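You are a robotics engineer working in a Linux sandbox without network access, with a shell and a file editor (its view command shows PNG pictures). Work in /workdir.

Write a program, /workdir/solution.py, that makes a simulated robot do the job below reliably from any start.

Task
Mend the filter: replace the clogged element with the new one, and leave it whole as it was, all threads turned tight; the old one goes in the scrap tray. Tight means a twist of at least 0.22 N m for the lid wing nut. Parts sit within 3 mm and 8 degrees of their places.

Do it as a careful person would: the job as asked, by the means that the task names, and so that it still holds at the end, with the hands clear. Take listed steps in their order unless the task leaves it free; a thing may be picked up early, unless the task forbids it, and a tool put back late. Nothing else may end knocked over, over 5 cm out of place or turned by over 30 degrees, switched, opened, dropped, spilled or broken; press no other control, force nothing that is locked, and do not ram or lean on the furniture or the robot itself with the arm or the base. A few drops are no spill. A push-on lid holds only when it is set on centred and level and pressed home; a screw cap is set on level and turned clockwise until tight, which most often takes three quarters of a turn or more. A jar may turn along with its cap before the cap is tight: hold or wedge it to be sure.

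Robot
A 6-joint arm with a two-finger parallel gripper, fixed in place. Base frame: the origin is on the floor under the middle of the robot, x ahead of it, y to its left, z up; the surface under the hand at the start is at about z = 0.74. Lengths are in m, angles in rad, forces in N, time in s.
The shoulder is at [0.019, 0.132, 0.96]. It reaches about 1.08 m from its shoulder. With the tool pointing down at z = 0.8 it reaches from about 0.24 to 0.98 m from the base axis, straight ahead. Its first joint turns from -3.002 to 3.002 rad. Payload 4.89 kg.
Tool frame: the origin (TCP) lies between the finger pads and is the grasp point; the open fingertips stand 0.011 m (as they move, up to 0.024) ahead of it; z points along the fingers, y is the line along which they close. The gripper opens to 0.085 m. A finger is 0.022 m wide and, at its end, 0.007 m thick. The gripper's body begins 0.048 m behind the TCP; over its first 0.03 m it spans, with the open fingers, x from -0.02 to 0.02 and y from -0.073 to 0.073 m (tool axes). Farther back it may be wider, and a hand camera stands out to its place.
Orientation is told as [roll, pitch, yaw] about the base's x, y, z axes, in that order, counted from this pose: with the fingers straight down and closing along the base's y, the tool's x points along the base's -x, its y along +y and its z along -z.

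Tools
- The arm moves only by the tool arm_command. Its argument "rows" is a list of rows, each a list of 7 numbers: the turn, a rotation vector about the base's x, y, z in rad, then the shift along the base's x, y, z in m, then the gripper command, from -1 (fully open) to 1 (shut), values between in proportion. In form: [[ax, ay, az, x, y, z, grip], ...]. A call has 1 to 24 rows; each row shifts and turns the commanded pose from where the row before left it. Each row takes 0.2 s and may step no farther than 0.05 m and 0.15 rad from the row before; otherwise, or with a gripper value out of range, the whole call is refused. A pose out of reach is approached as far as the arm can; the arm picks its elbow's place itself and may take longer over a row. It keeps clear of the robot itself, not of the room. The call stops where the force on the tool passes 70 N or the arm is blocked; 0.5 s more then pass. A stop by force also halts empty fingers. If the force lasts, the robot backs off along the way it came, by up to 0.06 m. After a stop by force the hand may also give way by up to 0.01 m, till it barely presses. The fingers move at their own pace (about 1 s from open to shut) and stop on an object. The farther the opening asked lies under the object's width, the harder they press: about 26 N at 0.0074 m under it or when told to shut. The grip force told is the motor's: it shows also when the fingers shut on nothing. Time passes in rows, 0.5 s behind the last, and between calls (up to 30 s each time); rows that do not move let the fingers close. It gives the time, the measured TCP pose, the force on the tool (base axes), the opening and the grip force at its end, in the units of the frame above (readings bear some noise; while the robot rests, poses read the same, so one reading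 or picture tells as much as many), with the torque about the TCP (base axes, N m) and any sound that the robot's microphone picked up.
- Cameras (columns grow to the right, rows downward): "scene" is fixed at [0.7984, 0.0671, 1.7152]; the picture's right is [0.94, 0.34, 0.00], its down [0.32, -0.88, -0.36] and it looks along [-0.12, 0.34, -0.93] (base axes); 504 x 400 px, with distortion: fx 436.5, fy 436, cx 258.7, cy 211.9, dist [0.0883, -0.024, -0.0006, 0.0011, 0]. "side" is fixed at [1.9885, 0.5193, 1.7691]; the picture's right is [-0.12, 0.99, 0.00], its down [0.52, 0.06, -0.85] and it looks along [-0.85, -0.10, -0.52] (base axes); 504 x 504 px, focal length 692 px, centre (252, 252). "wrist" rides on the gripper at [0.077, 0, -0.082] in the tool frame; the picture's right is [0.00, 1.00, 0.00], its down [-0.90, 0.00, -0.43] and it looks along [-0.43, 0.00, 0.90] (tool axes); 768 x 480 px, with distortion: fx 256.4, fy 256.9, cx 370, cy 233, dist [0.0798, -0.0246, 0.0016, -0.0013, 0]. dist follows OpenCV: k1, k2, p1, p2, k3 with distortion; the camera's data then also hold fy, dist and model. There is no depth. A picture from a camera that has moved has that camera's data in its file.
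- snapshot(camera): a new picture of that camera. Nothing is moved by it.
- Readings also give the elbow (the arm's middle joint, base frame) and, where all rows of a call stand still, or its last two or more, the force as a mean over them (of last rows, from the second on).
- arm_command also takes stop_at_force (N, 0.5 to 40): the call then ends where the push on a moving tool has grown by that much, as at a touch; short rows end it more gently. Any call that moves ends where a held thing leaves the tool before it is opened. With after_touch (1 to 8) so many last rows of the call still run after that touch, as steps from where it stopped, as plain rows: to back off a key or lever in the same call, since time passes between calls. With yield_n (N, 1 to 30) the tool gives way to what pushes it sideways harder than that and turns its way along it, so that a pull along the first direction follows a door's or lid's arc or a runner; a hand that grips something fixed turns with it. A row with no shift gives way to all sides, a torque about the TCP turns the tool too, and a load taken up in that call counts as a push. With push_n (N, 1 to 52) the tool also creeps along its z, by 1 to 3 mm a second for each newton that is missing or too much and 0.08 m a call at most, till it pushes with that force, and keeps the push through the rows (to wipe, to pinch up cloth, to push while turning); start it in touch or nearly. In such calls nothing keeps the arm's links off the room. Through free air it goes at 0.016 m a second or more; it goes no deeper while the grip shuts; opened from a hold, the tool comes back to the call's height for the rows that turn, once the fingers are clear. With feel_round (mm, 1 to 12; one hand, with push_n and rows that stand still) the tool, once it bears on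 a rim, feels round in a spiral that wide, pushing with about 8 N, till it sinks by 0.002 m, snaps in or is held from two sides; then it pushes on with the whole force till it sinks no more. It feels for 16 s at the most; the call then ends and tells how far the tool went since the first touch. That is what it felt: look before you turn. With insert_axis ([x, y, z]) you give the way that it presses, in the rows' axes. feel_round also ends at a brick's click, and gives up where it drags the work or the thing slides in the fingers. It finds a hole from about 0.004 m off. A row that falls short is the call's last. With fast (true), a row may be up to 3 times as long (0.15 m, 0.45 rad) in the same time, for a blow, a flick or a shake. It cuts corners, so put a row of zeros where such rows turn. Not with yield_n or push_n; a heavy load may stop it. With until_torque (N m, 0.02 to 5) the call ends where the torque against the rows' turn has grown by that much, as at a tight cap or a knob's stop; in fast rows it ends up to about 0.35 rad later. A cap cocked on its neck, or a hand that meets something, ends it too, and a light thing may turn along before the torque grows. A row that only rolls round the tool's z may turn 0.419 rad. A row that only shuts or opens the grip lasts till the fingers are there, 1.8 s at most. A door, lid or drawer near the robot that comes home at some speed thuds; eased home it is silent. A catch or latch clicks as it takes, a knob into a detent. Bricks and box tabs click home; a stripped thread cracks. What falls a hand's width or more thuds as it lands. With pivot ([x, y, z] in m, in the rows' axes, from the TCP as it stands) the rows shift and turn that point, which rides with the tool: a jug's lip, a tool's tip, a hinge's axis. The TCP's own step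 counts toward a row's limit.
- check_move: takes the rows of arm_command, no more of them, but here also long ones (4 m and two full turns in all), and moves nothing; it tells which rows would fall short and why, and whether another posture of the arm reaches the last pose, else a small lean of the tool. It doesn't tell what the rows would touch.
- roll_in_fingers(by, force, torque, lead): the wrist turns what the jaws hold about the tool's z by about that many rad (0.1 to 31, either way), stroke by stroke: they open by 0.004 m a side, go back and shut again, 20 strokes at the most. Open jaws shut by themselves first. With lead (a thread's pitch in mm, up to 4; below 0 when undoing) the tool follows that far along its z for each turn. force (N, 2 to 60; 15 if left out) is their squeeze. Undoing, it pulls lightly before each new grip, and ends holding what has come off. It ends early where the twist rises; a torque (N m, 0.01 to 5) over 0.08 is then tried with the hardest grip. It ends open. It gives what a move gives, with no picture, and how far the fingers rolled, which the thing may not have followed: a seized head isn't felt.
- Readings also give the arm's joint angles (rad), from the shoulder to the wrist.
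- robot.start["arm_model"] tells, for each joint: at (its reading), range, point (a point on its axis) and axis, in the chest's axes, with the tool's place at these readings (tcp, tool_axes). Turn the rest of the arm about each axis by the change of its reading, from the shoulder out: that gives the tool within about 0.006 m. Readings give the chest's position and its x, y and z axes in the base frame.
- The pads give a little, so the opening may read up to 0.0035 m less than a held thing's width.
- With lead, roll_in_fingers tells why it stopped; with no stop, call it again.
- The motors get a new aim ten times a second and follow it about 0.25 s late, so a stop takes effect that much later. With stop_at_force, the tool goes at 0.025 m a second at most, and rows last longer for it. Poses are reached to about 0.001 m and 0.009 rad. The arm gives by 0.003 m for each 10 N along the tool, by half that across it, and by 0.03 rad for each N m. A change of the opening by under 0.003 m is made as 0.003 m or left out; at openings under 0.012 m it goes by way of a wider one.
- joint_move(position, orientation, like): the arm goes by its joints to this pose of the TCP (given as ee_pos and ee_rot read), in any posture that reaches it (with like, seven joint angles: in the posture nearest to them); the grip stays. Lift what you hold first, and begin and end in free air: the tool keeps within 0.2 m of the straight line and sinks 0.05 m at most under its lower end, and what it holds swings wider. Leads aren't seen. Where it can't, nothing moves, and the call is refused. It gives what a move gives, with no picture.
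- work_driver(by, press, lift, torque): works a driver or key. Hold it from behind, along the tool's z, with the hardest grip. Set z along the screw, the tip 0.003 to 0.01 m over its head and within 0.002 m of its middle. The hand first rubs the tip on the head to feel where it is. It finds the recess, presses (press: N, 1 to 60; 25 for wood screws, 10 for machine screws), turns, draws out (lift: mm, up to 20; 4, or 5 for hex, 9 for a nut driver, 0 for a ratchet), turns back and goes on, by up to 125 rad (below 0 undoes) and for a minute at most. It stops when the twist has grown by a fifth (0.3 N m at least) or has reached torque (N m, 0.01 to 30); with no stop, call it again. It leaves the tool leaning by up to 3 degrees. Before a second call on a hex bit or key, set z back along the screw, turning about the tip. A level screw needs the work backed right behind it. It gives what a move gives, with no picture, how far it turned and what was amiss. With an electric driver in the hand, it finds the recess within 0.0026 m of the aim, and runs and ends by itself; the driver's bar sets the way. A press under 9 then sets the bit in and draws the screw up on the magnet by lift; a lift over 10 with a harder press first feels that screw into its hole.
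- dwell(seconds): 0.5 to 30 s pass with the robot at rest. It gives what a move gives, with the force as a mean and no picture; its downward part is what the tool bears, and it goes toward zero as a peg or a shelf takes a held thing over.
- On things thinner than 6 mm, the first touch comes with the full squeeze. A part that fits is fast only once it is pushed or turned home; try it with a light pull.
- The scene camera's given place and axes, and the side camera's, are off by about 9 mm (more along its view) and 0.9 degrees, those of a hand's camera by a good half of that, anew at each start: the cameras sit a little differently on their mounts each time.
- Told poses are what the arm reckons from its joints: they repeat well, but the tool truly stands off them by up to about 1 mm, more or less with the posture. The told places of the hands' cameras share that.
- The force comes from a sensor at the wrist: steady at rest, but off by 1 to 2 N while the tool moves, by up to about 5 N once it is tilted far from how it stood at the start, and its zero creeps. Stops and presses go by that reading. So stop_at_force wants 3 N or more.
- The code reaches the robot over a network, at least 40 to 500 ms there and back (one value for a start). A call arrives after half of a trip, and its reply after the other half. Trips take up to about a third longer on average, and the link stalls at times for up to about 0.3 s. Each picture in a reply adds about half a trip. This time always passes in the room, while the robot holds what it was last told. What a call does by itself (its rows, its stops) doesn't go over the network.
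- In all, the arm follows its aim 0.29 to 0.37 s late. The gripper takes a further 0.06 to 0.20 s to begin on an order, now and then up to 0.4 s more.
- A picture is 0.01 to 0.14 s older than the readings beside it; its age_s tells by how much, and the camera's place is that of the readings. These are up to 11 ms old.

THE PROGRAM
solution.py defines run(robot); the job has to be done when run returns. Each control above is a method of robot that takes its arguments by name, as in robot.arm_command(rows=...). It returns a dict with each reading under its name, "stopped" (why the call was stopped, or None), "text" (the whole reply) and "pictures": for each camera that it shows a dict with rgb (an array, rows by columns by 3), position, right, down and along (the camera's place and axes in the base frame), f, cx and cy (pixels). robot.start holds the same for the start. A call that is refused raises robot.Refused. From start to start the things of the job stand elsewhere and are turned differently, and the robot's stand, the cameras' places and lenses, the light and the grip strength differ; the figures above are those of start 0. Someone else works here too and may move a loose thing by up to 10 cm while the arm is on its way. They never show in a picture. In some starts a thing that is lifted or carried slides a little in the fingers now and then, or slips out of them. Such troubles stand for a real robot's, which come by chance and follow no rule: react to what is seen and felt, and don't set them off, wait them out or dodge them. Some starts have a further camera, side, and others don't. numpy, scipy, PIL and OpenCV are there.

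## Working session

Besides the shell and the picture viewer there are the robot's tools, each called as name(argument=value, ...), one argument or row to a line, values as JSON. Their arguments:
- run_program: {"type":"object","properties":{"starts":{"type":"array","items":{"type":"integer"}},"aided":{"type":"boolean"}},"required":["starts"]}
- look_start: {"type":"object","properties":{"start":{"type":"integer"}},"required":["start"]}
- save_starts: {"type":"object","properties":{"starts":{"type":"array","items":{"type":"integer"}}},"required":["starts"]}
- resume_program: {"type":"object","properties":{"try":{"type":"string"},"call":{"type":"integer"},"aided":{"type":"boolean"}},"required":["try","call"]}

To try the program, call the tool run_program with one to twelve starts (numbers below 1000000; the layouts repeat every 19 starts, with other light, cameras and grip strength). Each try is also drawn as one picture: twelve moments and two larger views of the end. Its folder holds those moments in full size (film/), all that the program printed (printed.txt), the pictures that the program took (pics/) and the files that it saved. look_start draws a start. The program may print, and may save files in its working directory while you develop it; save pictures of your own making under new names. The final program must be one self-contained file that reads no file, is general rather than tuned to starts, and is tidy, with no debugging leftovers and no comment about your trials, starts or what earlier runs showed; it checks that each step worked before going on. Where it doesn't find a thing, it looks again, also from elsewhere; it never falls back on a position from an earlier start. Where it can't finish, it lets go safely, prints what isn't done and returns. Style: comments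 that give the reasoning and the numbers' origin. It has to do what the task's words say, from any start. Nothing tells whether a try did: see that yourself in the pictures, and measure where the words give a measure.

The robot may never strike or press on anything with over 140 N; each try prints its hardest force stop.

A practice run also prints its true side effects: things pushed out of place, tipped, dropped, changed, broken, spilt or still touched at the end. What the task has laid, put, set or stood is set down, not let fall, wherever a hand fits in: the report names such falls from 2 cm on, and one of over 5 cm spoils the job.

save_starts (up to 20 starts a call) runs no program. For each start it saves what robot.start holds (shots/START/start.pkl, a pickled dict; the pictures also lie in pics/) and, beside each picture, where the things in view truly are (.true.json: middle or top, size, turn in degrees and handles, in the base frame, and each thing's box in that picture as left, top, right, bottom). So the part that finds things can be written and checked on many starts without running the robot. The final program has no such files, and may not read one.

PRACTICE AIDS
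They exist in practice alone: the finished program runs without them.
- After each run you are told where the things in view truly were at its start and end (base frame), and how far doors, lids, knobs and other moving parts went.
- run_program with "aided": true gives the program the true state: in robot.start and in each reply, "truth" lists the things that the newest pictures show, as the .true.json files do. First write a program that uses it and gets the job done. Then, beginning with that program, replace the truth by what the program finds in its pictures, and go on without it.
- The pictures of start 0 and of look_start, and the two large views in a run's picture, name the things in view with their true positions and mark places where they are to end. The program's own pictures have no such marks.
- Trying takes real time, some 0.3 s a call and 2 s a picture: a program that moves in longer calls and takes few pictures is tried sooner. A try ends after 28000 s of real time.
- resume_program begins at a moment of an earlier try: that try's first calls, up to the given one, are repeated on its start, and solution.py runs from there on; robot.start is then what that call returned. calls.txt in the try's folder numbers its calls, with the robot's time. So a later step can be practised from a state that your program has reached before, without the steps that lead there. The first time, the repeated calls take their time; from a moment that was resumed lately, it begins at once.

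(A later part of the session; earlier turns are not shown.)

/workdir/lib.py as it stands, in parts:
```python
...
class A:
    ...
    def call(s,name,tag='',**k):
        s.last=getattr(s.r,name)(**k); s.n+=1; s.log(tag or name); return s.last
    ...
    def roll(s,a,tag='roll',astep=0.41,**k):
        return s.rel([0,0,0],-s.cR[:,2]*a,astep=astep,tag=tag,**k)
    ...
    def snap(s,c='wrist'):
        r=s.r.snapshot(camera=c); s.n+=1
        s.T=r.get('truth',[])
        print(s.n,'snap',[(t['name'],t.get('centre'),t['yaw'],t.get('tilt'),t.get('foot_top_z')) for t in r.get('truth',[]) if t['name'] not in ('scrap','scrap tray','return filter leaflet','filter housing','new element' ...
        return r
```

resume_program(
  try="008_start0",
  call=273,
  aided=true,
)

```text
start 0: the program ran to its end; ended at 629 s after 93 calls; force stops 0; side effects: rf nut0 is still touched; picture: runs/009_start0/film.png
truly, at the start (base frame, m): new element middle [0.791, 0.475, 0.796], turned 159.0 degrees; filter lid middle [0.588, 0.433, 0.869], turned 45.0 degrees; lid wing nut middle [0.547, 0.392, 0.886], turned 45.0 degrees; lid wing nut middle [0.629, 0.474, 0.886], turned 45.0 degrees; scrap top [0.574, 0.221, 0.744], turned 45.0 degrees; scrap tray middle [0.574, 0.221, 0.757], turned 45.0 degrees; filter housing middle [0.586, 0.435, 0.815], turned 45.0 degrees
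truly, at the end (base frame, m): new element middle [0.588, 0.433, 0.808], turned 159.0 degrees; filter spring middle [0.588, 0.433, 0.866], turned 45.0 degrees; filter lid middle [0.588, 0.432, 0.869], turned 45.0 degrees; lid wing nut middle [0.547, 0.392, 0.886], turned -157.0 degrees; lid wing nut middle [0.737, 0.341, 0.75], turned -133.0 degrees; clogged element middle [0.573, 0.22, 0.8], turned 45.0 degrees; scrap top [0.574, 0.221, 0.744], turned 45.0 degrees; filter housing middle [0.586, 0.435, 0.815], turned 45.0 degrees; scrap tray middle [0.574, 0.221, 0.757], turned 45.0 degrees; return filter leaflet middle [0.41, 0.643, 0.873], turned 52.0 degrees
.0  
 26 roll    t=513 p=[0.5464, 0.3916, 0.903] r=[-0.002, 0.0, -2.363] F=[-3.3, -1.4, 0.6] M=[-0.06, -0.05, 0.04] w=0.0166 gf=25.8  
 32 roll    t=525 p=[0.5462, 0.3917, 0.9026] r=[0.0, -0.002, -2.358] F=[-2.8, -4.4, 0.6] M=[0.01, 0.06, 0.02] w=0.0166 gf=25.8  
 38 roll    t=539 p=[0.5465, 0.3918, 0.9019] r=[-0.005, -0.003, -2.359] F=[-3.4, -1.5, 0.7] M=[0.02, -0.07, 0.02] w=0.0166 gf=25.9  
 44 roll    t=552 p=[0.5466, 0.392, 0.902] r=[-0.004, -0.003, -2.358] F=[-3.1, -1.6, 0.8] M=[0.02, -0.03, 0.04] w=0.0166 gf=25.7  
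 50 roll    t=565 p=[0.5466, 0.3917, 0.9007] r=[-0.004, -0.002, -2.362] F=[-3.2, -1.0, 0.5] M=[-0.03, -0.09, 0.09] w=0.0166 gf=25.6  
56 snap [('filter spring', [0.588, 0.433, 0.866], 45.0, 0, [0.86, 0.873]), ('filter lid', [0.588, 0.432, 0.869], 45.0, 0, [0.84, 0.898]), ('lid wing nut', [0.547, 0.392, 0.886], -130.0, 0, [0.876, 0.897]), ('lid wing nut', [0.737, 0.341, 0.75], -133.0, 0, [0.74, 0.761]), ('clogged element', [0.573, 0.22, 0.8], 45.0, 0, [0.744, 0.856])]
0 0.683 [-0.01, -0.03, -0.03, -0.02] 0.0166 25.7 [-0.4, -0.3, 3.3] None [-130.0, -133.0]
1 0.585 [-0.03, -0.06, -0.06, -0.06] 0.0163 25.9 [-0.6, -0.5, 0.0] None [-130.0, -133.0]
2 0.485 [0.04, 0.0, 0.0, -0.01] 0.0157 25.9 [0.3, -0.2, 1.0] None [-131.0, -133.0]
3 0.386 [0.1, 0.07, 0.05, 0.06] 0.0157 25.4 [-0.7, -0.6, 1.2] None [-135.0, -133.0]
4 0.29 [0.18, 0.13, 0.08, 0.09] 0.016 25.5 [-0.6, -0.3, 0.7] None [-138.0, -133.0]
5 0.187 [0.25, 0.18, 0.15, 0.15] 0.016 25.9 [-1.2, -0.7, 0.6] None [-142.0, -133.0]
6 0.086 [0.34, 0.22, 0.18, 0.16] 0.016 25.3 [-1.2, 0.0, 1.0] None [-147.0, -133.0]
7 -0.012 [0.42, 0.26, 0.24, 0.22] 0.0163 25.9 [-4.3, -2.3, 1.5] None [-152.0, -133.0]
8 -0.105 [0.48, 0.32, 0.3, 0.31] 0.0163 25.8 [-0.7, 0.5, 0.6] None [-157.0, -133.0]
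time: 628.2
ee_pos: [0.5468, 0.3922, 0.9016]
ee_rot: [-0.004, 0.003, -0.105]
contact_force: [-0.7, 0.5, 0.6]
mean force: [-0.63, 0.26, 1.2]
moment: [0.05, -0.22, 0.31]
width: 0.0163
grasp_force: 25.8
joint angles: [0.463, 0.428, 0.0, 1.686, 2.11, 1.573, 0.567]
elbow: [0.2149, 0.085, 1.347]
chest position: [-0.0001, 0.0001, 0.9599]
chest axes: [[1.0, 0.0, 0.0], [0.0, 1.0, 0.0], [0.0, 0.0, 1.0]]
93 snap [('filter spring', [0.588, 0.433, 0.866], 45.0, 0, [0.86, 0.873]), ('filter lid', [0.588, 0.432, 0.869], 45.0, 0, [0.84, 0.898]), ('lid wing nut', [0.547, 0.392, 0.886], -157.0, 0, [0.876, 0.897]), ('lid wing nut', [0.737, 0.341, 0.75], -133.0, 0, [0.74, 0.761]), ('clogged element', [0.573, 0.22, 0.8], 45.0, 0, [0.744, 0.856])]
```

```bash
cd /workdir; D=$(ls -d runs/* | tail -1); cut -c1-270 $D/printed.txt | head -18
```

```text
  1 rel     t=462 p=[0.5464, 0.3914, 0.9058] r=[0.002, 0.003, 0.789] F=[-0.9, -0.3, 2.8] M=[0.03, -0.09, 0.01] w=0.0166 gf=25.7  ['mean force: [-0.82, -0.35, 2.81]']
  2 roll    t=467 p=[0.5473, 0.3922, 0.9054] r=[-0.005, 0.002, -2.354] F=[2.7, 2.1, -0.2] M=[-0.03, -0.2, 0.05] w=0.0166 gf=25.9  
  3 pull    t=468 p=[0.5472, 0.3922, 0.9054] r=[-0.005, 0.004, -2.36] F=[4.2, 3.3, -7.6] M=[0.01, -0.15, 0.02] w=0.0166 gf=25.6  ['mean force: [4.29, 3.28, -7.66]']
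4 snap [('filter spring', [0.588, 0.433, 0.866], 45.0, 0, [0.86, 0.873]), ('filter lid', [0.588, 0.434, 0.869], 45.0, 0, [0.84, 0.898]), ('lid wing nut', [0.547, 0.392, 0.891], 47.0, 0, [0.88, 0.901]), ('lid wing nut', [0.737, 0.341, 0.75], -133.0, 0, [0.74, 0.761]), ('
  5 rel     t=470 p=[0.5471, 0.3921, 0.9054] r=[-0.005, 0.004, -2.36] F=[2.2, 1.8, 0.7] M=[0.13, -0.07, 0.02] w=0.0166 gf=25.9  
 11 roll    t=483 p=[0.5463, 0.3912, 0.9037] r=[0.0, -0.005, -2.36] F=[-2.3, -3.3, 0.3] M=[-0.09, -0.05, 0.04] w=0.0166 gf=26.0  
 12 pull    t=485 p=[0.5463, 0.3914, 0.9038] r=[0.0, -0.007, -2.359] F=[-0.4, -2.2, -8.5] M=[-0.15, -0.09, -0.02] w=0.0166 gf=25.2  ['mean force: [-0.53, -2.56, -8.13]']
13 snap [('filter spring', [0.588, 0.433, 0.867], 45.0, 0, [0.86, 0.873]), ('filter lid', [0.588, 0.433, 0.869], 45.0, 0, [0.84, 0.898]), ('lid wing nut', [0.547, 0.392, 0.89], -133.0, 0, [0.88, 0.901]), ('lid wing nut', [0.737, 0.341, 0.75], -133.0, 0, [0.74, 0.761]), 
 14 rel     t=487 p=[0.5462, 0.3914, 0.9037] r=[-0.002, -0.005, -2.358] F=[-3.5, -1.8, 0.2] M=[-0.11, -0.04, -0.03] w=0.0166 gf=25.6  
 20 roll    t=500 p=[0.5461, 0.3916, 0.9038] r=[0.0, 0.0, -2.365] F=[-2.4, -3.6, 0.5] M=[-0.13, 0.11, 0.05] w=0.0166 gf=26.0  
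 26 roll    t=513 p=[0.5464, 0.3916, 0.903] r=[-0.002, 0.0, -2.363] F=[-3.3, -1.4, 0.6] M=[-0.06, -0.05, 0.04] w=0.0166 gf=25.8  
 32 roll    t=525 p=[0.5462, 0.3917, 0.9026] r=[0.0, -0.002, -2.358] F=[-2.8, -4.4, 0.6] M=[0.01, 0.06, 0.02] w=0.0166 gf=25.8  
 38 roll    t=539 p=[0.5465, 0.3918, 0.9019] r=[-0.005, -0.003, -2.359] F=[-3.4, -1.5, 0.7] M=[0.02, -0.07, 0.02] w=0.0166 gf=25.9  
 44 roll    t=552 p=[0.5466, 0.392, 0.902] r=[-0.004, -0.003, -2.358] F=[-3.1, -1.6, 0.8] M=[0.02, -0.03, 0.04] w=0.0166 gf=25.7  
 50 roll    t=565 p=[0.5466, 0.3917, 0.9007] r=[-0.004, -0.002, -2.362] F=[-3.2, -1.0, 0.5] M=[-0.03, -0.09, 0.09] w=0.0166 gf=25.6  
56 snap [('filter spring', [0.588, 0.433, 0.866], 45.0, 0, [0.86, 0.873]), ('filter lid', [0.588, 0.432, 0.869], 45.0, 0, [0.84, 0.898]), ('lid wing nut', [0.547, 0.392, 0.886], -130.0, 0, [0.876, 0.897]), ('lid wing nut', [0.737, 0.341, 0.75], -133.0, 0, [0.74, 0.761])
0 0.683 [-0.01, -0.03, -0.03, -0.02] 0.0166 25.7 [-0.4, -0.3, 3.3] None [-130.0, -133.0]
1 0.585 [-0.03, -0.06, -0.06, -0.06] 0.0163 25.9 [-0.6, -0.5, 0.0] None [-130.0, -133.0]
```

```bash
cd /workdir; cat > exp.py <<'E'
def run(robot):
    a=A(robot,1); a.quiet=True
    for i in range(22):
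        a.roll(-0.1)
        M=[a.last['moment'][2]]; tx=a.last['text']
        for k in range(2): a.call('dwell',seconds=0.5); M.append(a.last['moment'][2])
        print(i,a.last['ee_rot'][2],M,a.last['width'],a.last['grasp_force'],a.last['contact_force'],[l for l in tx.split('\n') if 'sound' in l or 'hear' in l],[t['yaw'] for t in a.last['truth'] if t['name']=='lid wing nut'][0])
    a.snap()
E
cat lib.py exp.py > solution.py
```

```text
(no output)
```

resume_program(
  try="009_start0",
  call=366,
  aided=true,
)

```text
start 0: the program ran to its end; ended at 721 s after 67 calls; force stops 0; side effects: rf housing was pushed out of place; rf nut0 is still touched; picture: runs/010_start0/film.png
truly, at the start (base frame, m): new element middle [0.791, 0.475, 0.796], turned 159.0 degrees; filter lid middle [0.588, 0.433, 0.869], turned 45.0 degrees; lid wing nut middle [0.547, 0.392, 0.886], turned 45.0 degrees; lid wing nut middle [0.629, 0.474, 0.886], turned 45.0 degrees; scrap top [0.574, 0.221, 0.744], turned 45.0 degrees; scrap tray middle [0.574, 0.221, 0.757], turned 45.0 degrees; filter housing middle [0.586, 0.435, 0.815], turned 45.0 degrees
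truly, at the end (base frame, m): filter lid middle [0.583, 0.347, 0.869], turned -51.0 degrees; lid wing nut middle [0.548, 0.393, 0.886], turned 79.0 degrees; lid wing nut middle [0.737, 0.341, 0.75], turned -133.0 degrees; clogged element middle [0.554, 0.202, 0.8], turned 54.0 degrees; scrap top [0.555, 0.202, 0.744], turned 54.0 degrees; filter housing middle [0.586, 0.349, 0.815], turned -51.0 degrees; scrap tray middle [0.555, 0.202, 0.757], turned 54.0 degrees; return filter leaflet middle [0.41, 0.643, 0.873], turned 52.0 degrees
0 -0.202 [0.69, 0.42, 0.4] 0.0166 26.4 [-1.4, -0.2, 0.9] [] -162.0
1 -0.3 [0.79, 0.56, 0.45] 0.0173 25.3 [-3.2, 0.8, 0.1] [] -167.0
2 -0.4 [0.65, 0.56, 0.46] 0.0173 25.6 [-3.1, 1.6, 0.7] [] -173.0
3 -0.508 [0.52, 0.39, 0.36] 0.0166 26.0 [1.5, 5.1, 0.1] [] -180.0
4 -0.604 [0.67, 0.52, 0.45] 0.0166 25.5 [-3.2, 2.8, 0.7] [] 175.0
5 -0.703 [0.5, 0.47, 0.43] 0.0166 25.9 [2.3, 4.6, 0.7] [] 170.0
6 -0.801 [0.69, 0.51, 0.46] 0.0166 25.5 [-2.0, -0.4, 0.7] [] 164.0
7 -0.901 [0.56, 0.5, 0.45] 0.0166 25.8 [-0.2, 3.3, -0.4] [] 159.0
8 -1.002 [0.59, 0.48, 0.47] 0.0166 25.8 [0.6, 3.2, 1.0] [] 153.0
9 -1.101 [0.5, 0.54, 0.52] 0.0166 25.5 [-2.4, -0.5, 1.9] [] 147.0
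10 -1.206 [0.61, 0.46, 0.44] 0.0166 25.7 [-0.2, 3.1, 0.3] [] 141.0
11 -1.306 [0.57, 0.5, 0.42] 0.0166 26.1 [3.7, 2.9, 0.3] [] 135.0
12 -1.405 [0.59, 0.56, 0.39] 0.0166 26.1 [-1.6, 1.2, 0.3] [] 130.0
13 -1.499 [0.54, 0.46, 0.44] 0.0166 25.6 [1.3, 1.3, 0.4] [] 124.0
14 -1.599 [0.51, 0.54, 0.56] 0.0173 26.4 [-0.2, 0.0, 0.7] [] 119.0
15 -1.698 [0.59, 0.48, 0.5] 0.0173 26.0 [-0.9, 3.1, 0.6] [] 113.0
16 -1.805 [0.51, 0.4, 0.38] 0.0166 25.5 [3.6, -1.2, 0.6] [] 107.0
17 -1.903 [0.75, 0.51, 0.47] 0.0173 25.7 [3.3, 1.5, 0.2] [] 101.0
18 -2.004 [0.59, 0.47, 0.45] 0.0173 25.2 [6.4, 0.4, 0.9] [] 96.0
19 -2.103 [0.72, 0.59, 0.47] 0.0173 25.7 [2.5, -2.6, 0.4] [] 90.0
20 -2.197 [0.61, 0.53, 0.49] 0.0173 25.7 [4.5, -1.3, 0.2] [] 85.0
21 -2.302 [0.68, 0.55, 0.49] 0.0173 25.8 [1.4, -0.4, 0.8] [] 79.0
67 snap [('filter lid', [0.583, 0.347, 0.869], -51.0, 0, [0.84, 0.898]), ('lid wing nut', [0.548, 0.393, 0.886], 79.0, 0, [0.876, 0.897]), ('lid wing nut', [0.737, 0.341, 0.75], -133.0, 0, [0.74, 0.761]), ('clogged element', [0.554, 0.202, 0.8], 54.0, 0, [0.744, 0.856])]
```

View /workdir/runs/010_start0/film.png

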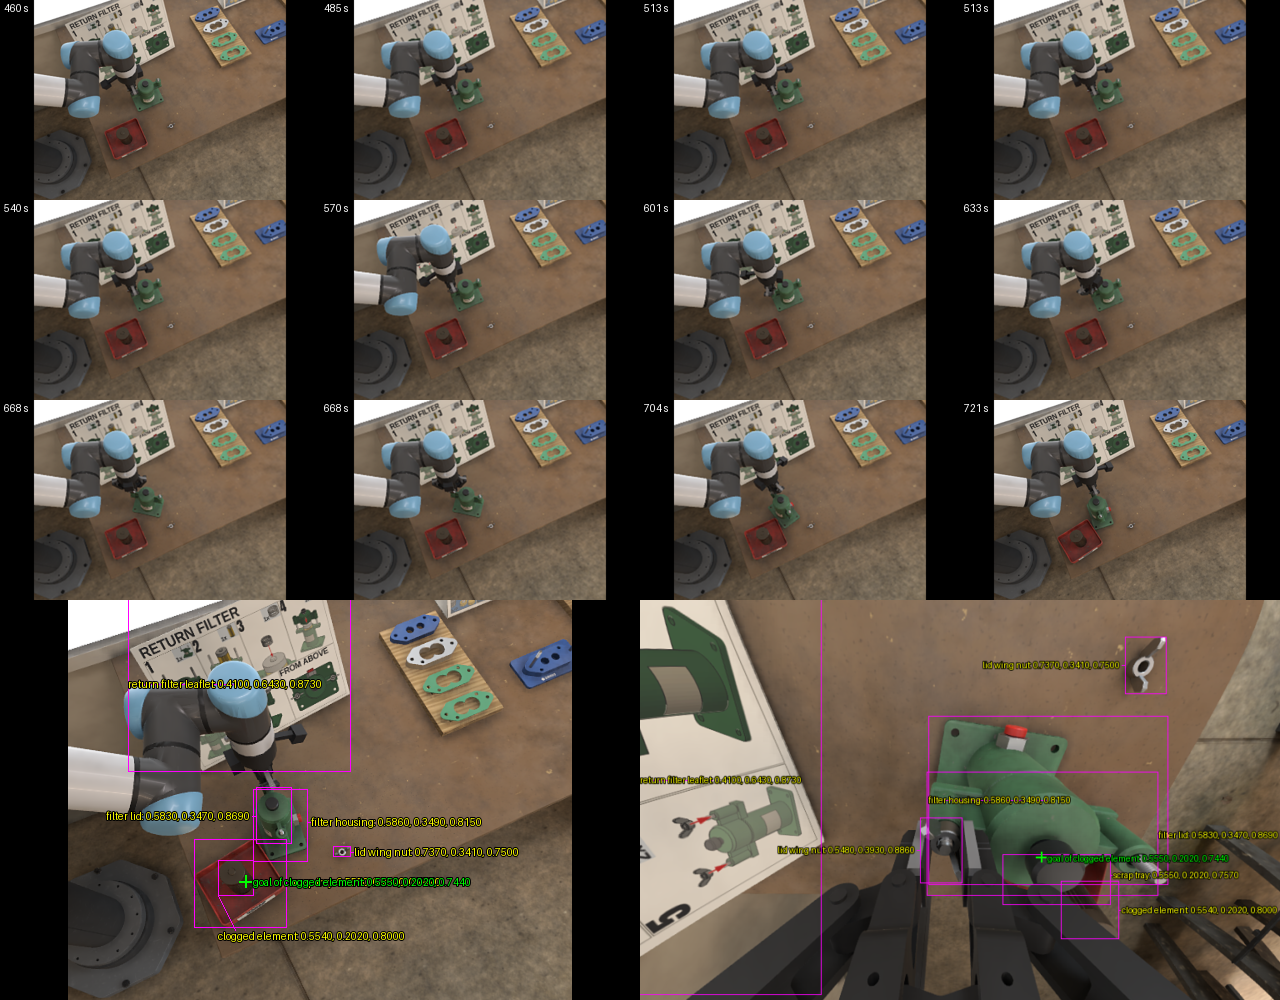

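```bash
cd /workdir; ls; ls runs
```

```text
c.png
c2.png
crop.py
exp.py
lib.py
m1.png
m2.png
pics
runs
shots
solution.py
start0
tab.py
002_start0
003_start0
004_start0
005_start0
006_start0
007_start0
008_start0
009_start0
010_start0
```

```bash
cd /workdir; df -h . | tail -1; cat > aided.py <<'E'
import numpy as np, pickle
from scipy.spatial.transform import Rotation as Rot
np.set_printoptions(precision=4,suppress=True,linewidth=200)
PI=np.pi
R0=np.diag([-1.,1,-1])
def rot_of(r): return Rot.from_euler('xyz',r['ee_rot']).as_matrix()@R0
def Rz(a): return Rot.from_rotvec([0,0,a]).as_matrix()
def G(w): return float(np.clip(1-2*w/0.085,-1,1))
def wrap(a,p=2*PI): return (a+p/2)%p-p/2
class Lost(Exception): pass
class Arm:
    def __init__(s,robot):
        s.r=robot; s.last=robot.start; s.g=-1.; s.cp=s.p; s.yaw=0.; s.tilt=np.zeros(3); s.n=0; s.meta=[]; s.held=None; s.seen={}
    @property
    def p(s): return np.array(s.last['ee_pos'])
    @property
    def F(s):
        for l in s.last['text'].split('\n'):
            if l.startswith('mean force'): return np.array(eval(l.split(':')[1]))
        return np.array(s.last['contact_force'])
    def Rof(s,yaw,tilt): return Rz(yaw)@Rot.from_rotvec(tilt).as_matrix()@R0
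    def watch(s,tag):
        l=s.last
        extra=[x for x in l['text'].split('\n') if x.split(':')[0] not in ('time','ee_pos','ee_rot','contact_force','moment','width','grasp_force','joint angles','elbow','chest position','chest axes',"joints allow a turn about the tool's z of",'mean force') and 'as much as' not in x]
        if extra: print(s.n,'NOTE',tag,extra)
        s.trace.append((s.n,tag,{k:l[k] for k in ('time','ee_pos','ee_rot','contact_force','moment','width','grasp_force','stopped')},l.get('truth')))
    trace=[]
    def send(s,rows,tag='',**k):
        rows=[[float(x) for x in r] for r in rows]
        for i in range(0,len(rows),24):
            s.last=s.r.arm_command(rows=rows[i:i+24],**k); s.n+=1; s.watch(tag)
            if s.last['stopped']: break
        return s.last['stopped']
    def go(s,p=None,yaw=None,tilt=None,step=0.035,hold=0,astep=0.4,**k):
        p=s.cp if p is None else np.array(p,float); yaw=s.yaw if yaw is None else yaw; tilt=s.tilt if tilt is None else np.array(tilt,float)
        d=p-s.cp; pure=not d.any() and not tilt.any() and not s.tilt.any()
        n=int(max(1,np.ceil(np.linalg.norm(d)/step),np.ceil((abs(yaw-s.yaw)+np.linalg.norm(tilt-s.tilt))/(astep if pure else 0.14))))
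        Rs=[s.Rof(s.yaw+(yaw-s.yaw)*t,s.tilt+(tilt-s.tilt)*t) for t in np.linspace(0,1,n+1)]
        rows=[[*Rot.from_matrix(b@a.T).as_rotvec(),*(d/n),s.g] for a,b in zip(Rs,Rs[1:])]+[[0]*6+[s.g]]*hold
        st=s.send(rows,'go',**k)
        if st:
            if d.any(): p=s.cp+d*np.clip((s.p-s.cp)@d/(d@d),0,1)
            if yaw!=s.yaw: 
                q=s.last['joint angles']; y=s.last['ee_rot'][2]; yaw=y+2*PI*round((q[0]-q[6]-y)/(2*PI))
        s.cp,s.yaw,s.tilt=p,yaw,tilt
        return st
    def z(s,z,**k): return s.go([s.cp[0],s.cp[1],z],**k)
    def dz(s,d,**k): return s.z(s.cp[2]+d,**k)
    def grip(s,w): s.g=G(w); s.send([[0]*6+[s.g]],'grip'); return s.last['width']
    def trim(s):
        e=s.p-s.cp; s.cp=s.cp+0.5*e*[1,1,0]
    def snap(s,tag,c='wrist'):
        r=s.r.snapshot(camera=c); s.n+=1
        s.meta.append(dict(tag=tag,cam=c,n=s.n,truth=r.get('truth'),yaw=s.yaw,**{k:s.last[k] for k in ('ee_pos','ee_rot','width','time')}))
        s.T=r['truth']
        for t in s.T:
            if t['name'] in('lid wing nut','scrap') : continue
            o=s.seen.get(t['name'])
            if o is not None and t['name']!=s.held and np.linalg.norm(np.subtract(o['centre'],t['centre']))>0.004: print(s.n,'MOVED',tag,t['name'],o['centre'],o['yaw'],'->',t['centre'],t['yaw'],t['tilt'])
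            s.seen[t['name']]=t
        return r
    def get(s,name,near=None):
        L=[t for t in s.T if t['name']==name]
        if not L: return s.seen.get(name)
        if near is not None: L.sort(key=lambda t:np.linalg.norm(np.subtract(t['centre'],near)))
        return L[0]
def q1(p): return np.arctan2(p[1],p[0]-0.06)-np.arcsin(0.133/np.hypot(p[0]-0.06,p[1]))
def near_yaw(y,p,period=2*PI): return q1(p)+wrap(y-q1(p),period)
HAND=[(0,0,.02,0),(0,.03,.02,0.0),(0,-.03,.02,0.0),(0,.055,.025,.04),(0,-.055,.025,.04),(-.077,0,.04,.05),(0,0,.045,.05)]
class Job:
    def __init__(s,robot):
        s.a=Arm(robot); s.obs={}
    def clear(s,p,yaw,skip=()):
        m=1
        for dx,dy,r,h in HAND:
            q=p[:2]+(Rz(yaw)@[dx,dy,0])[:2]
            for k,L in s.obs.items():
                if k in skip: continue
                for x,y,rr,top in L:
                    if top>p[2]+(h or -0.025)-0.005: m=min(m,np.hypot(q[0]-x,q[1]-y)-r-rr)
        return m
    def house(s):
        t=s.a.get('filter lid') if s.lid_on else None
        if t is None:
            t=s.a.get('filter housing'); y=np.radians(t['yaw']); c=np.array(t['centre'])-Rz(y)@[0,0.0028,0]
        else: c=np.array(t['centre'],float)
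        s.hy=np.radians(t['yaw']); s.hc=c*[1,1,0]
        s.obs['h']=[(*s.P(x,0,0)[:2],r,0.9) for x,r in((0,.05),(.05,.035),(-.05,.035))]
    def P(s,x,y,z): return s.hc+Rz(s.hy)@[x,y,z]
    def spot(s,r,yaws):
        best=None
        for x in np.arange(-0.2,0.29,0.02):
            for y in np.arange(-0.18,0.11,0.02):
                p=s.P(x,y,0.765)
                if np.hypot(*p[:2])>0.9: continue
                room=min(np.hypot(p[0]-o[0],p[1]-o[1])-o[2] for L in s.obs.values() for o in L)-r
                for yw in yaws:
                    sc=min(room,s.clear(p,yw),0.04)-0.05*np.hypot(x,y)
                    if best is None or sc>best[0]: best=(sc,p,yw)
        return best[1:]
    def inhand(s,name,tag):
        a=s.a; a.snap(tag+':'+name); t=a.get(name,a.p)
        d=Rz(a.yaw).T@(np.array(t['centre'])-a.p)
        print(a.n,'hold',tag,name,np.round(d*1000,1),'yaw',round(np.degrees(wrap(np.radians(t['yaw'])-a.yaw,PI))),'tilt',t['tilt'],'w',a.last['width'],'F',a.F)
        if a.last['width']<0.01 or np.linalg.norm(d)>0.1: raise Lost(name)
        return t
    def park(s,name,key,r,top,H):
        a=s.a; a.held=name
        t=s.inhand(name,'lifted')
        p,yw=s.spot(r,[y for y in a.yaw+PI*np.arange(-2,3) if abs(y-q1(s.hc))<2.6])
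        a.go([p[0],p[1],a.cp[2]],yw); t=s.inhand(name,'over')
        a.dz(0.74+0.012-t['foot_top_z'][0]); t=s.inhand(name,'low')
        a.dz(-0.03,stop_at_force=4); a.grip(a.last['width']+0.02); a.snap('released:'+name); a.z(0.83); a.snap('parked:'+name); a.held=None
        s.obs[key]=[(p[0],p[1],r,top)]; a.z(0.95); return p,yw
    def find(s,name,key,p,yw,zs,w):
        a=s.a; a.g=G(w)
        a.go([p[0],p[1],0.95],yw); a.snap('seek:'+name)
        for z in zs:
            t=a.get(name,p); q=np.array(t['centre'])
            if np.linalg.norm((q-p)[:2])>0.004: print(a.n,'MOVED',name,p,q,t['yaw'],t['tilt'])
            p=q
            if name in('filter lid','lid wing nut'): yw=near_yaw(np.radians(t['yaw']),p,PI); ys=[y for y in (yw-PI,yw,yw+PI) if abs(y-q1(p))<2.9]
            else: ys=q1(p)+np.arange(-6,7)*0.4
            yw=max(ys,key=lambda y:min(0.03,s.clear(np.array([p[0],p[1],zs[-1]]),y,[key]))-0.001*abs(y-a.yaw))
            a.go([p[0],p[1],a.cp[2]],yw); a.z(z); a.trim(); a.snap('near:'+name)
        t=a.get(name,p); q=np.array(t['centre'])
        if np.linalg.norm((q-p)[:2])>0.004: print(a.n,'MOVED LATE',name,p,q); a.z(0.95); return s.find(name,key,q,yw,zs,w)
        a.grip(0); a.held=name; s.obs.pop(key,None)
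    def unscrew(s,sx):
        a=s.a; a.g=G(0.03)
        n=s.P(sx,0,0); y0=near_yaw(s.hy,n,PI); y0=y0-PI if y0>q1(n)-0.3 else y0
        if y0<q1(n)-2.95: y0+=PI
        a.go(n+[0,0,0.95],y0); a.snap('over stud'); s.house(); n=s.P(sx,0,0); z=0.902
        for i in range(14):
            a.go(n+[0,0,z+0.025]); a.go(yaw=y0); a.z(z)
            if i in(0,1,5): a.snap('at nut')
            a.grip(0); a.go(yaw=y0+PI+(0.3 if i==0 else 0),hold=2); F=a.F
            n=n+np.clip(F*[1,1,0]*0.00005,-3e-4,3e-4)
            if i>=5:
                a.dz(0.003,hold=3); dF=a.F[2]; 
                if a.p[2]>a.cp[2]-0.0012 and dF>-2: break
                a.dz(-0.003)
            a.grip(0.03); a.dz(0.025); z+=0.0005
        print(a.n,'off after',i+1,F)
        a.z(0.95)
    def screw(s,sx):
        a=s.a; name='lid wing nut'
        a.z(0.95); s.inhand(name,'lifted')
        n=s.P(sx,0,0); y0=near_yaw(s.hy,n,PI); y0=y0+PI if y0<q1(n)+0.3 else y0
        a.go(n+[0,0,0.95],y0); s.inhand(name,'over'); s.house(); n=s.P(sx,0,0); a.go(n+[0,0,0.925]); a.trim(); t=s.inhand(name,'low')
        a.go(a.cp+(n-t['centre'])*[1,1,0]*(np.linalg.norm((n-t['centre'])[:2])>0.0011)-[0,0,0.002])
        a.dz(-0.03,stop_at_force=3); t=s.inhand(name,'on'); a.dz(-0.001); z=0.906; a.held=None
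        for i in range(14):
            st=a.go(yaw=y0-PI,until_torque=0.15,astep=0.2); F=a.F
            n=n+np.clip(F*[1,1,0]*0.00005,-3e-4,3e-4)
            if st or (i>5 and a.last['moment'][2]>0.15): break
            a.grip(0.03); a.dz(0.025); a.go(yaw=y0); z-=0.0005; a.go(n+[0,0,z+0.02]); a.z(z)
            if i in (0,4): a.snap('at nut')
            a.grip(0)
        print(a.n,'seated after',i,a.yaw-y0,a.last['moment'],a.last['stopped'])
        M=[]
        for j in range(20):
            if a.yaw<q1(n)-2.9:
                y=a.yaw+0.43+PI; a.grip(0.03); a.dz(0.025); a.go(yaw=y); a.dz(-0.025); a.grip(0)
            a.go(yaw=a.yaw-0.08); M.append(a.last['moment'][2])
            if M[-1]>0.4: break
        a.go(hold=4); print(a.n,'tight',M,a.last['moment'][2]); a.snap('tight')
        a.grip(0.035); a.z(0.95)
    def run(s):
        a=s.a; a.T=a.r.start['truth']; s.lid_on=True; s.house()
        q=q1(s.hc); a.z(1.11)
        for k,(dy,z,tl,off) in enumerate([(0,1.08,0,0),(-1.6,1.03,0,0),(-1.6,1.03,0.35,0.03),(0,1.0,-0.35,-0.03),(1.5,1.03,0,0),(2.8,1.03,0,0),(2.8,0.96,0,0),(1.2,0.95,0,0),(-0.4,0.95,0,0)]):
            a.go(s.hc+Rz(q+dy)@[off,0,z],q+dy,[0,tl,0]); a.trim(); a.snap('survey'); 
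        s.house(); a.snap('scene','scene')
        t=a.get('scrap tray'); s.obs['tray']=[(*t['centre'][:2],0.095,0.775)]
        t=a.get('new element'); s.obs['new']=[(*t['centre'][:2],0.025,0.852)]
        s.obs['leaf']=[(*s.P(x,0.19+0.05*k,0)[:2],0.02,0.8+0.08*k) for x in np.arange(-.22,.25,.03) for k in range(3)]
        print('leaflet',Rz(s.hy).T@(a.get('return filter leaflet')['centre']-s.hc),a.get('return filter leaflet'))
        N=[]
        for sx in(-0.058,0.058):
            s.unscrew(sx); N.append(s.park('lid wing nut','n%g'%sx,0.025,0.761,0))
        def onhouse(name,w,z,up):
            a.g=G(w); y=near_yaw(s.hy,s.hc,PI); a.go(s.P(0,0,0.95),y); a.trim(); a.snap('on house:'+name); s.house()
            t=a.get(name); a.go([*t['centre'][:2],0.92],near_yaw(s.hy,s.hc,PI)); a.snap('on house:'+name); a.z(z); a.snap('at:'+name); a.grip(0); a.held=name; a.snap('gripped:'+name); a.z(up,step=0.02)
        onhouse('filter lid',0.085,0.866,0.95); s.lid_on=False; L=s.park('filter lid','lid',0.07,0.8,0)
        onhouse('filter spring',0.04,0.885,0.95); S=s.park('filter spring','spring',0.02,0.753,0)
        name='clogged element'
        onhouse(name,0.07,0.864,1.02); s.inhand(name,'lifted'); c=a.get('scrap tray')['centre']
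        a.go([c[0],c[1],1.02]); t=s.inhand(name,'over'); c=a.get('scrap tray')['centre']; a.go([c[0],c[1],1.02]); a.dz(0.757-t['foot_top_z'][0]); s.inhand(name,'low'); a.dz(-0.03,stop_at_force=4); a.grip(0.07); a.z(0.95); a.snap('parked:'+name); a.held=None
        s.obs['old']=[(c[0],c[1],0.025,0.856)]
        def insert(name,up,foot,w,force):
            a.z(up,step=0.025); t=s.inhand(name,'lifted')
            y=near_yaw(s.hy-wrap(np.radians(t['yaw'])-a.yaw,PI)*(name=='filter lid'),s.hc,PI)
            if name=='filter lid' and abs(wrap(np.radians(t['yaw'])+y-a.yaw-s.hy))>1: y+=PI if y<q1(s.hc) else -PI
            a.go(s.P(0,0,up),y); a.trim(); t=s.inhand(name,'over'); s.house()
            a.go(s.P(0,0,a.cp[2]+foot-t['foot_top_z'][0])); t=s.inhand(name,'low')
            e=(s.hc-t['centre'])*[1,1,0]
            if np.linalg.norm(e)>0.0011: a.go(a.cp+e)
            a.dz(-0.12,stop_at_force=force,step=0.02); s.inhand(name,'on'); a.grip(w); a.z(0.93); a.snap('done:'+name); a.held=None; a.z(0.95)
        s.find('new element','new',np.array(a.get('new element')['centre']),a.yaw,[0.91,0.852],0.075); insert('new element',1.02,0.852,0.07,5)
        s.find('filter spring','spring',*S,[0.82,0.765],0.045); insert('filter spring',0.95,0.872,0.04,3)
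        s.find('filter lid','lid',*L,[0.85,0.766],0.085); insert('filter lid',0.96,0.897,0.085,6); s.lid_on=True
        for sx,n in zip((-0.058,0.058),N):
            s.find('lid wing nut','n%g'%sx,*n,[0.82,0.765],0.035); s.screw(sx)
        a.g=-1; a.go(s.P(0,0,0.96)); a.snap('end')
def run(robot):
    Arm.trace=[]
    j=Job(robot)
    try: j.run()
    except Lost as e:
        print('LOST',e); a=j.a; a.z(max(a.cp[2],0.98)); a.grip(0.085); a.snap('lost'); a.snap('lost','scene'); print([t for t in a.T if t['name']==str(e)])
    finally: pickle.dump((j.a.meta,Arm.trace),open('meta.pkl','wb'))
E
cp aided.py solution.py
```

```text
/dev/vda        252G  1.5G   80G   2% /
```

run_program(
  starts=[1],
  aided=true,
)

```text
start 1: the program ran to its end; ended at 274 s after 186 calls; force stops 0; side effects: none; picture: runs/011_start1/film.png
truly, at the start (base frame, m): new element middle [0.728, 0.33, 0.796], turned 78.0 degrees; filter lid middle [0.553, 0.256, 0.869], turned 45.0 degrees; lid wing nut middle [0.512, 0.215, 0.886], turned 45.0 degrees; lid wing nut middle [0.594, 0.297, 0.886], turned 45.0 degrees; scrap top [0.539, 0.044, 0.744], turned 45.0 degrees; scrap tray middle [0.539, 0.044, 0.757], turned 45.0 degrees; filter housing middle [0.551, 0.258, 0.815], turned 45.0 degrees
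truly, at the end (base frame, m): new element middle [0.728, 0.33, 0.796], turned 78.0 degrees; filter lid middle [0.552, 0.256, 0.869], turned 46.0 degrees; lid wing nut middle [0.396, 0.184, 0.75], turned -142.0 degrees; lid wing nut middle [0.677, 0.214, 0.75], turned 171.0 degrees; scrap top [0.539, 0.044, 0.744], turned 45.0 degrees; filter housing middle [0.55, 0.259, 0.815], turned 46.0 degrees; scrap tray middle [0.539, 0.044, 0.757], turned 45.0 degrees; return filter leaflet middle [0.364, 0.406, 0.873], turned 41.0 degrees
leaflet [-0.0276  0.2397  0.873 ] {'name': 'return filter leaflet', 'centre': [0.364, 0.406, 0.873], 'size': [0.42, 0.193, 0.265], 'yaw': 41.0, 'tilt': 0, 'foot_top_z': [0.74, 1.005]}
93 off after 9 [-0.09 -0.02  0.89]
95 hold lifted lid wing nut [ -0.4   0.4 -13.9] yaw -6 tilt 0 w 0.0169 F [ 0.3 -0.4 -0.4]
97 hold over lid wing nut [ -0.5   0.5 -13. ] yaw -6 tilt 0 w 0.0169 F [0.3 0.3 0. ]
99 hold low lid wing nut [ -0.4   0.4 -13.2] yaw -7 tilt 0 w 0.0169 F [0.  0.3 0.6]
178 off after 9 [-0.05  0.35  0.32]
180 hold lifted lid wing nut [  0.   0. -15.] yaw -8 tilt 0 w 0.0169 F [-0.5  0.8 -0.4]
181 NOTE go ['heard: thud', 'stopped in row 5: the held thing left the tool; the commanded pose is now the measured one']
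182 hold over lid wing nut [  -0.6   40.6 -199.4] yaw -54 tilt 0 w 0.0 F [-0.4  0.   0.1]
LOST lid wing nut
[{'name': 'lid wing nut', 'centre': [0.396, 0.184, 0.75], 'size': [0.04, 0.017, 0.021], 'yaw': -142.0, 'tilt': 0, 'foot_top_z': [0.74, 0.761]}, {'name': 'lid wing nut', 'centre': [0.677, 0.214, 0.75], 'size': [0.04, 0.017, 0.021], 'yaw': 171.0, 'tilt': 0, 'foot_top_z': [0.74, 0.761]}]
```

```bash
cd /workdir; D=$(ls -d runs/* | tail -1); ls $D; head -c 3000 $D/printed.txt
```

```text
calls.txt
film
film.png
meta.pkl
pics
printed.txt
solution.py
leaflet [-0.0276  0.2397  0.873 ] {'name': 'return filter leaflet', 'centre': [0.364, 0.406, 0.873], 'size': [0.42, 0.193, 0.265], 'yaw': 41.0, 'tilt': 0, 'foot_top_z': [0.74, 1.005]}
93 off after 9 [-0.09 -0.02  0.89]
95 hold lifted lid wing nut [ -0.4   0.4 -13.9] yaw -6 tilt 0 w 0.0169 F [ 0.3 -0.4 -0.4]
97 hold over lid wing nut [ -0.5   0.5 -13. ] yaw -6 tilt 0 w 0.0169 F [0.3 0.3 0. ]
99 hold low lid wing nut [ -0.4   0.4 -13.2] yaw -7 tilt 0 w 0.0169 F [0.  0.3 0.6]
178 off after 9 [-0.05  0.35  0.32]
180 hold lifted lid wing nut [  0.   0. -15.] yaw -8 tilt 0 w 0.0169 F [-0.5  0.8 -0.4]
181 NOTE go ['heard: thud', 'stopped in row 5: the held thing left the tool; the commanded pose is now the measured one']
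182 hold over lid wing nut [  -0.6   40.6 -199.4] yaw -54 tilt 0 w 0.0 F [-0.4  0.   0.1]
LOST lid wing nut
[{'name': 'lid wing nut', 'centre': [0.396, 0.184, 0.75], 'size': [0.04, 0.017, 0.021], 'yaw': -142.0, 'tilt': 0, 'foot_top_z': [0.74, 0.761]}, {'name': 'lid wing nut', 'centre': [0.677, 0.214, 0.75], 'size': [0.04, 0.017, 0.021], 'yaw': 171.0, 'tilt': 0, 'foot_top_z': [0.74, 0.761]}]
```

```bash
cd /workdir; cat > tr.py <<'E'
import pickle,sys,numpy as np
meta,tr=pickle.load(open(sys.argv[1]+'/meta.pkl','rb'))
a,b=int(sys.argv[2]),int(sys.argv[3]); nm=sys.argv[4] if len(sys.argv)>4 else None
for n,tag,l,T in tr:
    if a<=n<=b: print(n,tag,*[l[k] for k in ('time','ee_pos','ee_rot','contact_force','moment','width','grasp_force')],(l['stopped'] or '')[:50],[(t['centre'],t['yaw'],t['tilt']) for t in T or [] if t['name']==nm])
E
python3 tr.py runs/011_start1 170 186 'lid wing nut'; python3 tr.py runs/011_start1 20 45; ls -la --time-style=full-iso runs/011_start1/pics/*.png | awk '{print $7,$9}' | tail -4
```

```text
170 go 253.7 [0.5931, 0.2983, 0.9063] [-0.003, -0.003, 0.787] [-1.0, 0.1, 2.2] [-0.05, -0.02, 0.05] 0.0169 32.4  [([0.396, 0.184, 0.75], -142.0, 0), ([0.593, 0.298, 0.891], 37.0, 0)]
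171 grip 255.1 [0.5927, 0.2983, 0.9052] [-0.003, -0.003, 0.787] [-0.2, 0.8, 0.5] [-0.09, -0.05, -0.01] 0.0295 0.1  [([0.396, 0.184, 0.75], -142.0, 0), ([0.593, 0.298, 0.891], 37.0, 0)]
172 go 256.1 [0.5928, 0.2984, 0.93] [-0.003, -0.003, 0.787] [0.1, 0.5, -0.9] [-0.04, 0.02, -0.02] 0.0295 0.0  [([0.396, 0.184, 0.75], -142.0, 0), ([0.593, 0.298, 0.891], 37.0, 0)]
173 go 257.1 [0.5927, 0.2984, 0.9303] [-0.003, -0.003, 0.787] [0.3, 0.6, -0.6] [-0.06, 0.04, -0.02] 0.0295 0.1  [([0.396, 0.184, 0.75], -142.0, 0), ([0.593, 0.298, 0.891], 37.0, 0)]
174 go 259.6 [0.5925, 0.2976, 0.9307] [-0.004, -0.001, -2.36] [-0.3, 0.3, 0.2] [-0.04, -0.07, -0.02] 0.0295 0.1  [([0.396, 0.184, 0.75], -142.0, 0), ([0.593, 0.298, 0.891], 37.0, 0)]
175 go 260.6 [0.5927, 0.2979, 0.9059] [-0.004, -0.003, -2.358] [-0.2, 0.2, 0.4] [-0.02, -0.05, 0.0] 0.0295 0.1  [([0.396, 0.184, 0.75], -142.0, 0), ([0.593, 0.298, 0.891], 37.0, 0)]
176 grip 262.0 [0.5927, 0.2979, 0.9059] [-0.004, -0.001, -2.358] [-0.3, -0.1, 0.5] [0.01, -0.05, 0.0] 0.0169 32.9  [([0.396, 0.184, 0.75], -142.0, 0), ([0.593, 0.298, 0.891], 37.0, 0)]
177 go 264.8 [0.5925, 0.298, 0.906] [-0.002, -0.006, 0.787] [0.1, 0.3, -0.2] [-0.02, -0.02, 0.0] 0.0169 33.3  [([0.396, 0.184, 0.75], -142.0, 0), ([0.592, 0.298, 0.892], -143.0, 0)]
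178 go 266.4 [0.5926, 0.2982, 0.9088] [-0.002, -0.006, 0.787] [-0.1, -0.1, -0.5] [0.03, -0.03, -0.02] 0.0169 33.2  [([0.396, 0.184, 0.75], -142.0, 0), ([0.592, 0.298, 0.895], -143.0, 0)]
179 go 267.6 [0.592, 0.298, 0.95] [-0.002, -0.006, 0.787] [-0.5, 0.8, -0.4] [-0.1, -0.09, -0.02] 0.0169 32.6  [([0.396, 0.184, 0.75], -142.0, 0), ([0.592, 0.298, 0.936], -143.0, 0)]
181 go 269.8 [0.7061, 0.1857, 0.9494] [0.002, -0.005, 0.787] [-0.4, 0.0, 0.1] [0.0, -0.07, -0.01] 0.0 26.4 stopped in row 5: the held thing left the tool; th [([0.396, 0.184, 0.75], -142.0, 0), ([0.677, 0.214, 0.75], 171.0, 0)]
183 go 271.0 [0.7053, 0.1856, 0.9794] [0.0, -0.005, 0.787] [-0.4, 0.0, -0.3] [0.02, -0.08, -0.04] 0.0 26.6  [([0.396, 0.184, 0.75], -142.0, 0), ([0.677, 0.214, 0.75], 171.0, 0)]
184 grip 273.2 [0.7057, 0.1854, 0.9795] [0.0, -0.005, 0.787] [-0.3, -0.3, -0.1] [0.06, -0.06, -0.01] 0.0853 0.1  [([0.396, 0.184, 0.75], -142.0, 0), ([0.677, 0.214, 0.75], 171.0, 0)]
21 go 33.2 [0.5114, 0.2143, 0.9489] [0.002, 0.0, -2.351] [0.3, 0.7, 0.7] [-0.07, 0.05, -0.01] 0.0295 0.0  []
23 go 34.5 [0.5115, 0.2145, 0.9264] [0.0, -0.002, -2.358] [0.3, 0.2, 0.5] [-0.01, 0.01, 0.0] 0.0295 0.1  []
24 go 35.5 [0.5115, 0.2145, 0.9266] [0.0, -0.002, -2.356] [0.2, 0.4, 0.2] [-0.05, 0.01, 0.0] 0.0295 0.0  []
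25 go 36.5 [0.5116, 0.2146, 0.9013] [0.0, -0.002, -2.356] [-0.1, 0.1, 0.6] [-0.02, -0.03, 0.01] 0.0295 0.1  []
27 grip 38.1 [0.5114, 0.2147, 0.9012] [0.0, 0.0, -2.356] [-0.7, 0.7, 0.5] [-0.02, -0.03, 0.02] 0.0169 32.7  []
28 go 41.1 [0.5125, 0.2159, 0.902] [-0.002, -0.005, 1.093] [1.7, 6.0, 4.2] [0.11, -0.07, -0.05] 0.0155 32.8  []
29 grip 42.8 [0.5125, 0.2159, 0.902] [-0.002, -0.005, 1.096] [-0.1, 0.1, 0.1] [-0.03, -0.02, -0.02] 0.0299 0.0  []
30 go 43.8 [0.5109, 0.2142, 0.9259] [-0.002, -0.005, 1.087] [-0.2, 0.7, -0.3] [-0.12, -0.04, -0.02] 0.0299 0.1  []
31 go 44.8 [0.5108, 0.2144, 0.9262] [-0.002, -0.005, 1.087] [-0.3, 0.4, -0.4] [-0.07, -0.08, -0.02] 0.0299 0.1  []
32 go 47.4 [0.5116, 0.2148, 0.927] [-0.004, -0.005, -2.356] [0.0, 0.4, 0.0] [-0.04, 0.0, -0.01] 0.0299 0.1  []
33 go 48.5 [0.5117, 0.2146, 0.9017] [-0.004, -0.005, -2.354] [0.0, 0.0, 0.7] [0.02, -0.03, 0.0] 0.0299 0.0  []
35 grip 50.1 [0.5117, 0.2145, 0.9017] [-0.004, -0.005, -2.354] [0.6, -0.5, 0.9] [0.01, 0.0, 0.01] 0.0169 32.9  []
36 go 52.9 [0.5126, 0.2154, 0.9025] [-0.002, -0.003, 0.791] [1.9, 1.3, 2.9] [0.11, -0.06, -0.05] 0.0169 32.9  []
37 grip 54.1 [0.5116, 0.215, 0.9013] [0.0, -0.003, 0.789] [0.1, -0.2, 0.7] [0.03, 0.01, 0.0] 0.0295 0.0  []
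38 go 55.1 [0.5115, 0.2147, 0.9267] [0.0, -0.005, 0.787] [0.1, 0.0, 0.1] [0.01, 0.03, -0.02] 0.0299 0.1  []
39 go 56.1 [0.5114, 0.2147, 0.9267] [0.0, -0.004, 0.787] [0.0, 0.0, -0.4] [0.01, 0.01, -0.03] 0.0299 0.0  []
40 go 58.5 [0.5116, 0.2146, 0.9267] [-0.002, -0.003, -2.353] [0.3, 0.2, -0.7] [-0.04, 0.03, -0.03] 0.0299 0.1  []
41 go 59.5 [0.5114, 0.2147, 0.9021] [0.0, -0.004, -2.351] [0.6, 0.5, 1.0] [-0.06, 0.08, 0.0] 0.0295 0.0  []
42 grip 60.9 [0.5113, 0.2146, 0.902] [0.0, -0.004, -2.356] [0.7, -0.1, 1.0] [0.0, 0.06, -0.01] 0.0169 32.7  []
43 go 63.7 [0.5123, 0.2155, 0.9025] [0.0, -0.007, 0.789] [4.3, 1.1, 0.5] [0.03, -0.12, -0.05] 0.0169 32.5  []
44 grip 65.5 [0.5123, 0.2155, 0.9025] [0.002, -0.007, 0.792] [-0.2, -0.2, 0.5] [0.03, -0.05, -0.01] 0.0295 0.0  []
45 go 66.5 [0.5116, 0.2147, 0.927] [-0.002, 0.0, 0.784] [-0.5, 0.0, 0.0] [-0.01, -0.09, -0.02] 0.0299 0.0  []
00:00:00.000000000 runs/011_start1/pics/213_wrist.png
00:00:00.000000000 runs/011_start1/pics/215_wrist.png
00:00:00.000000000 runs/011_start1/pics/218_wrist.png
00:00:00.000000000 runs/011_start1/pics/219_scene.png
```

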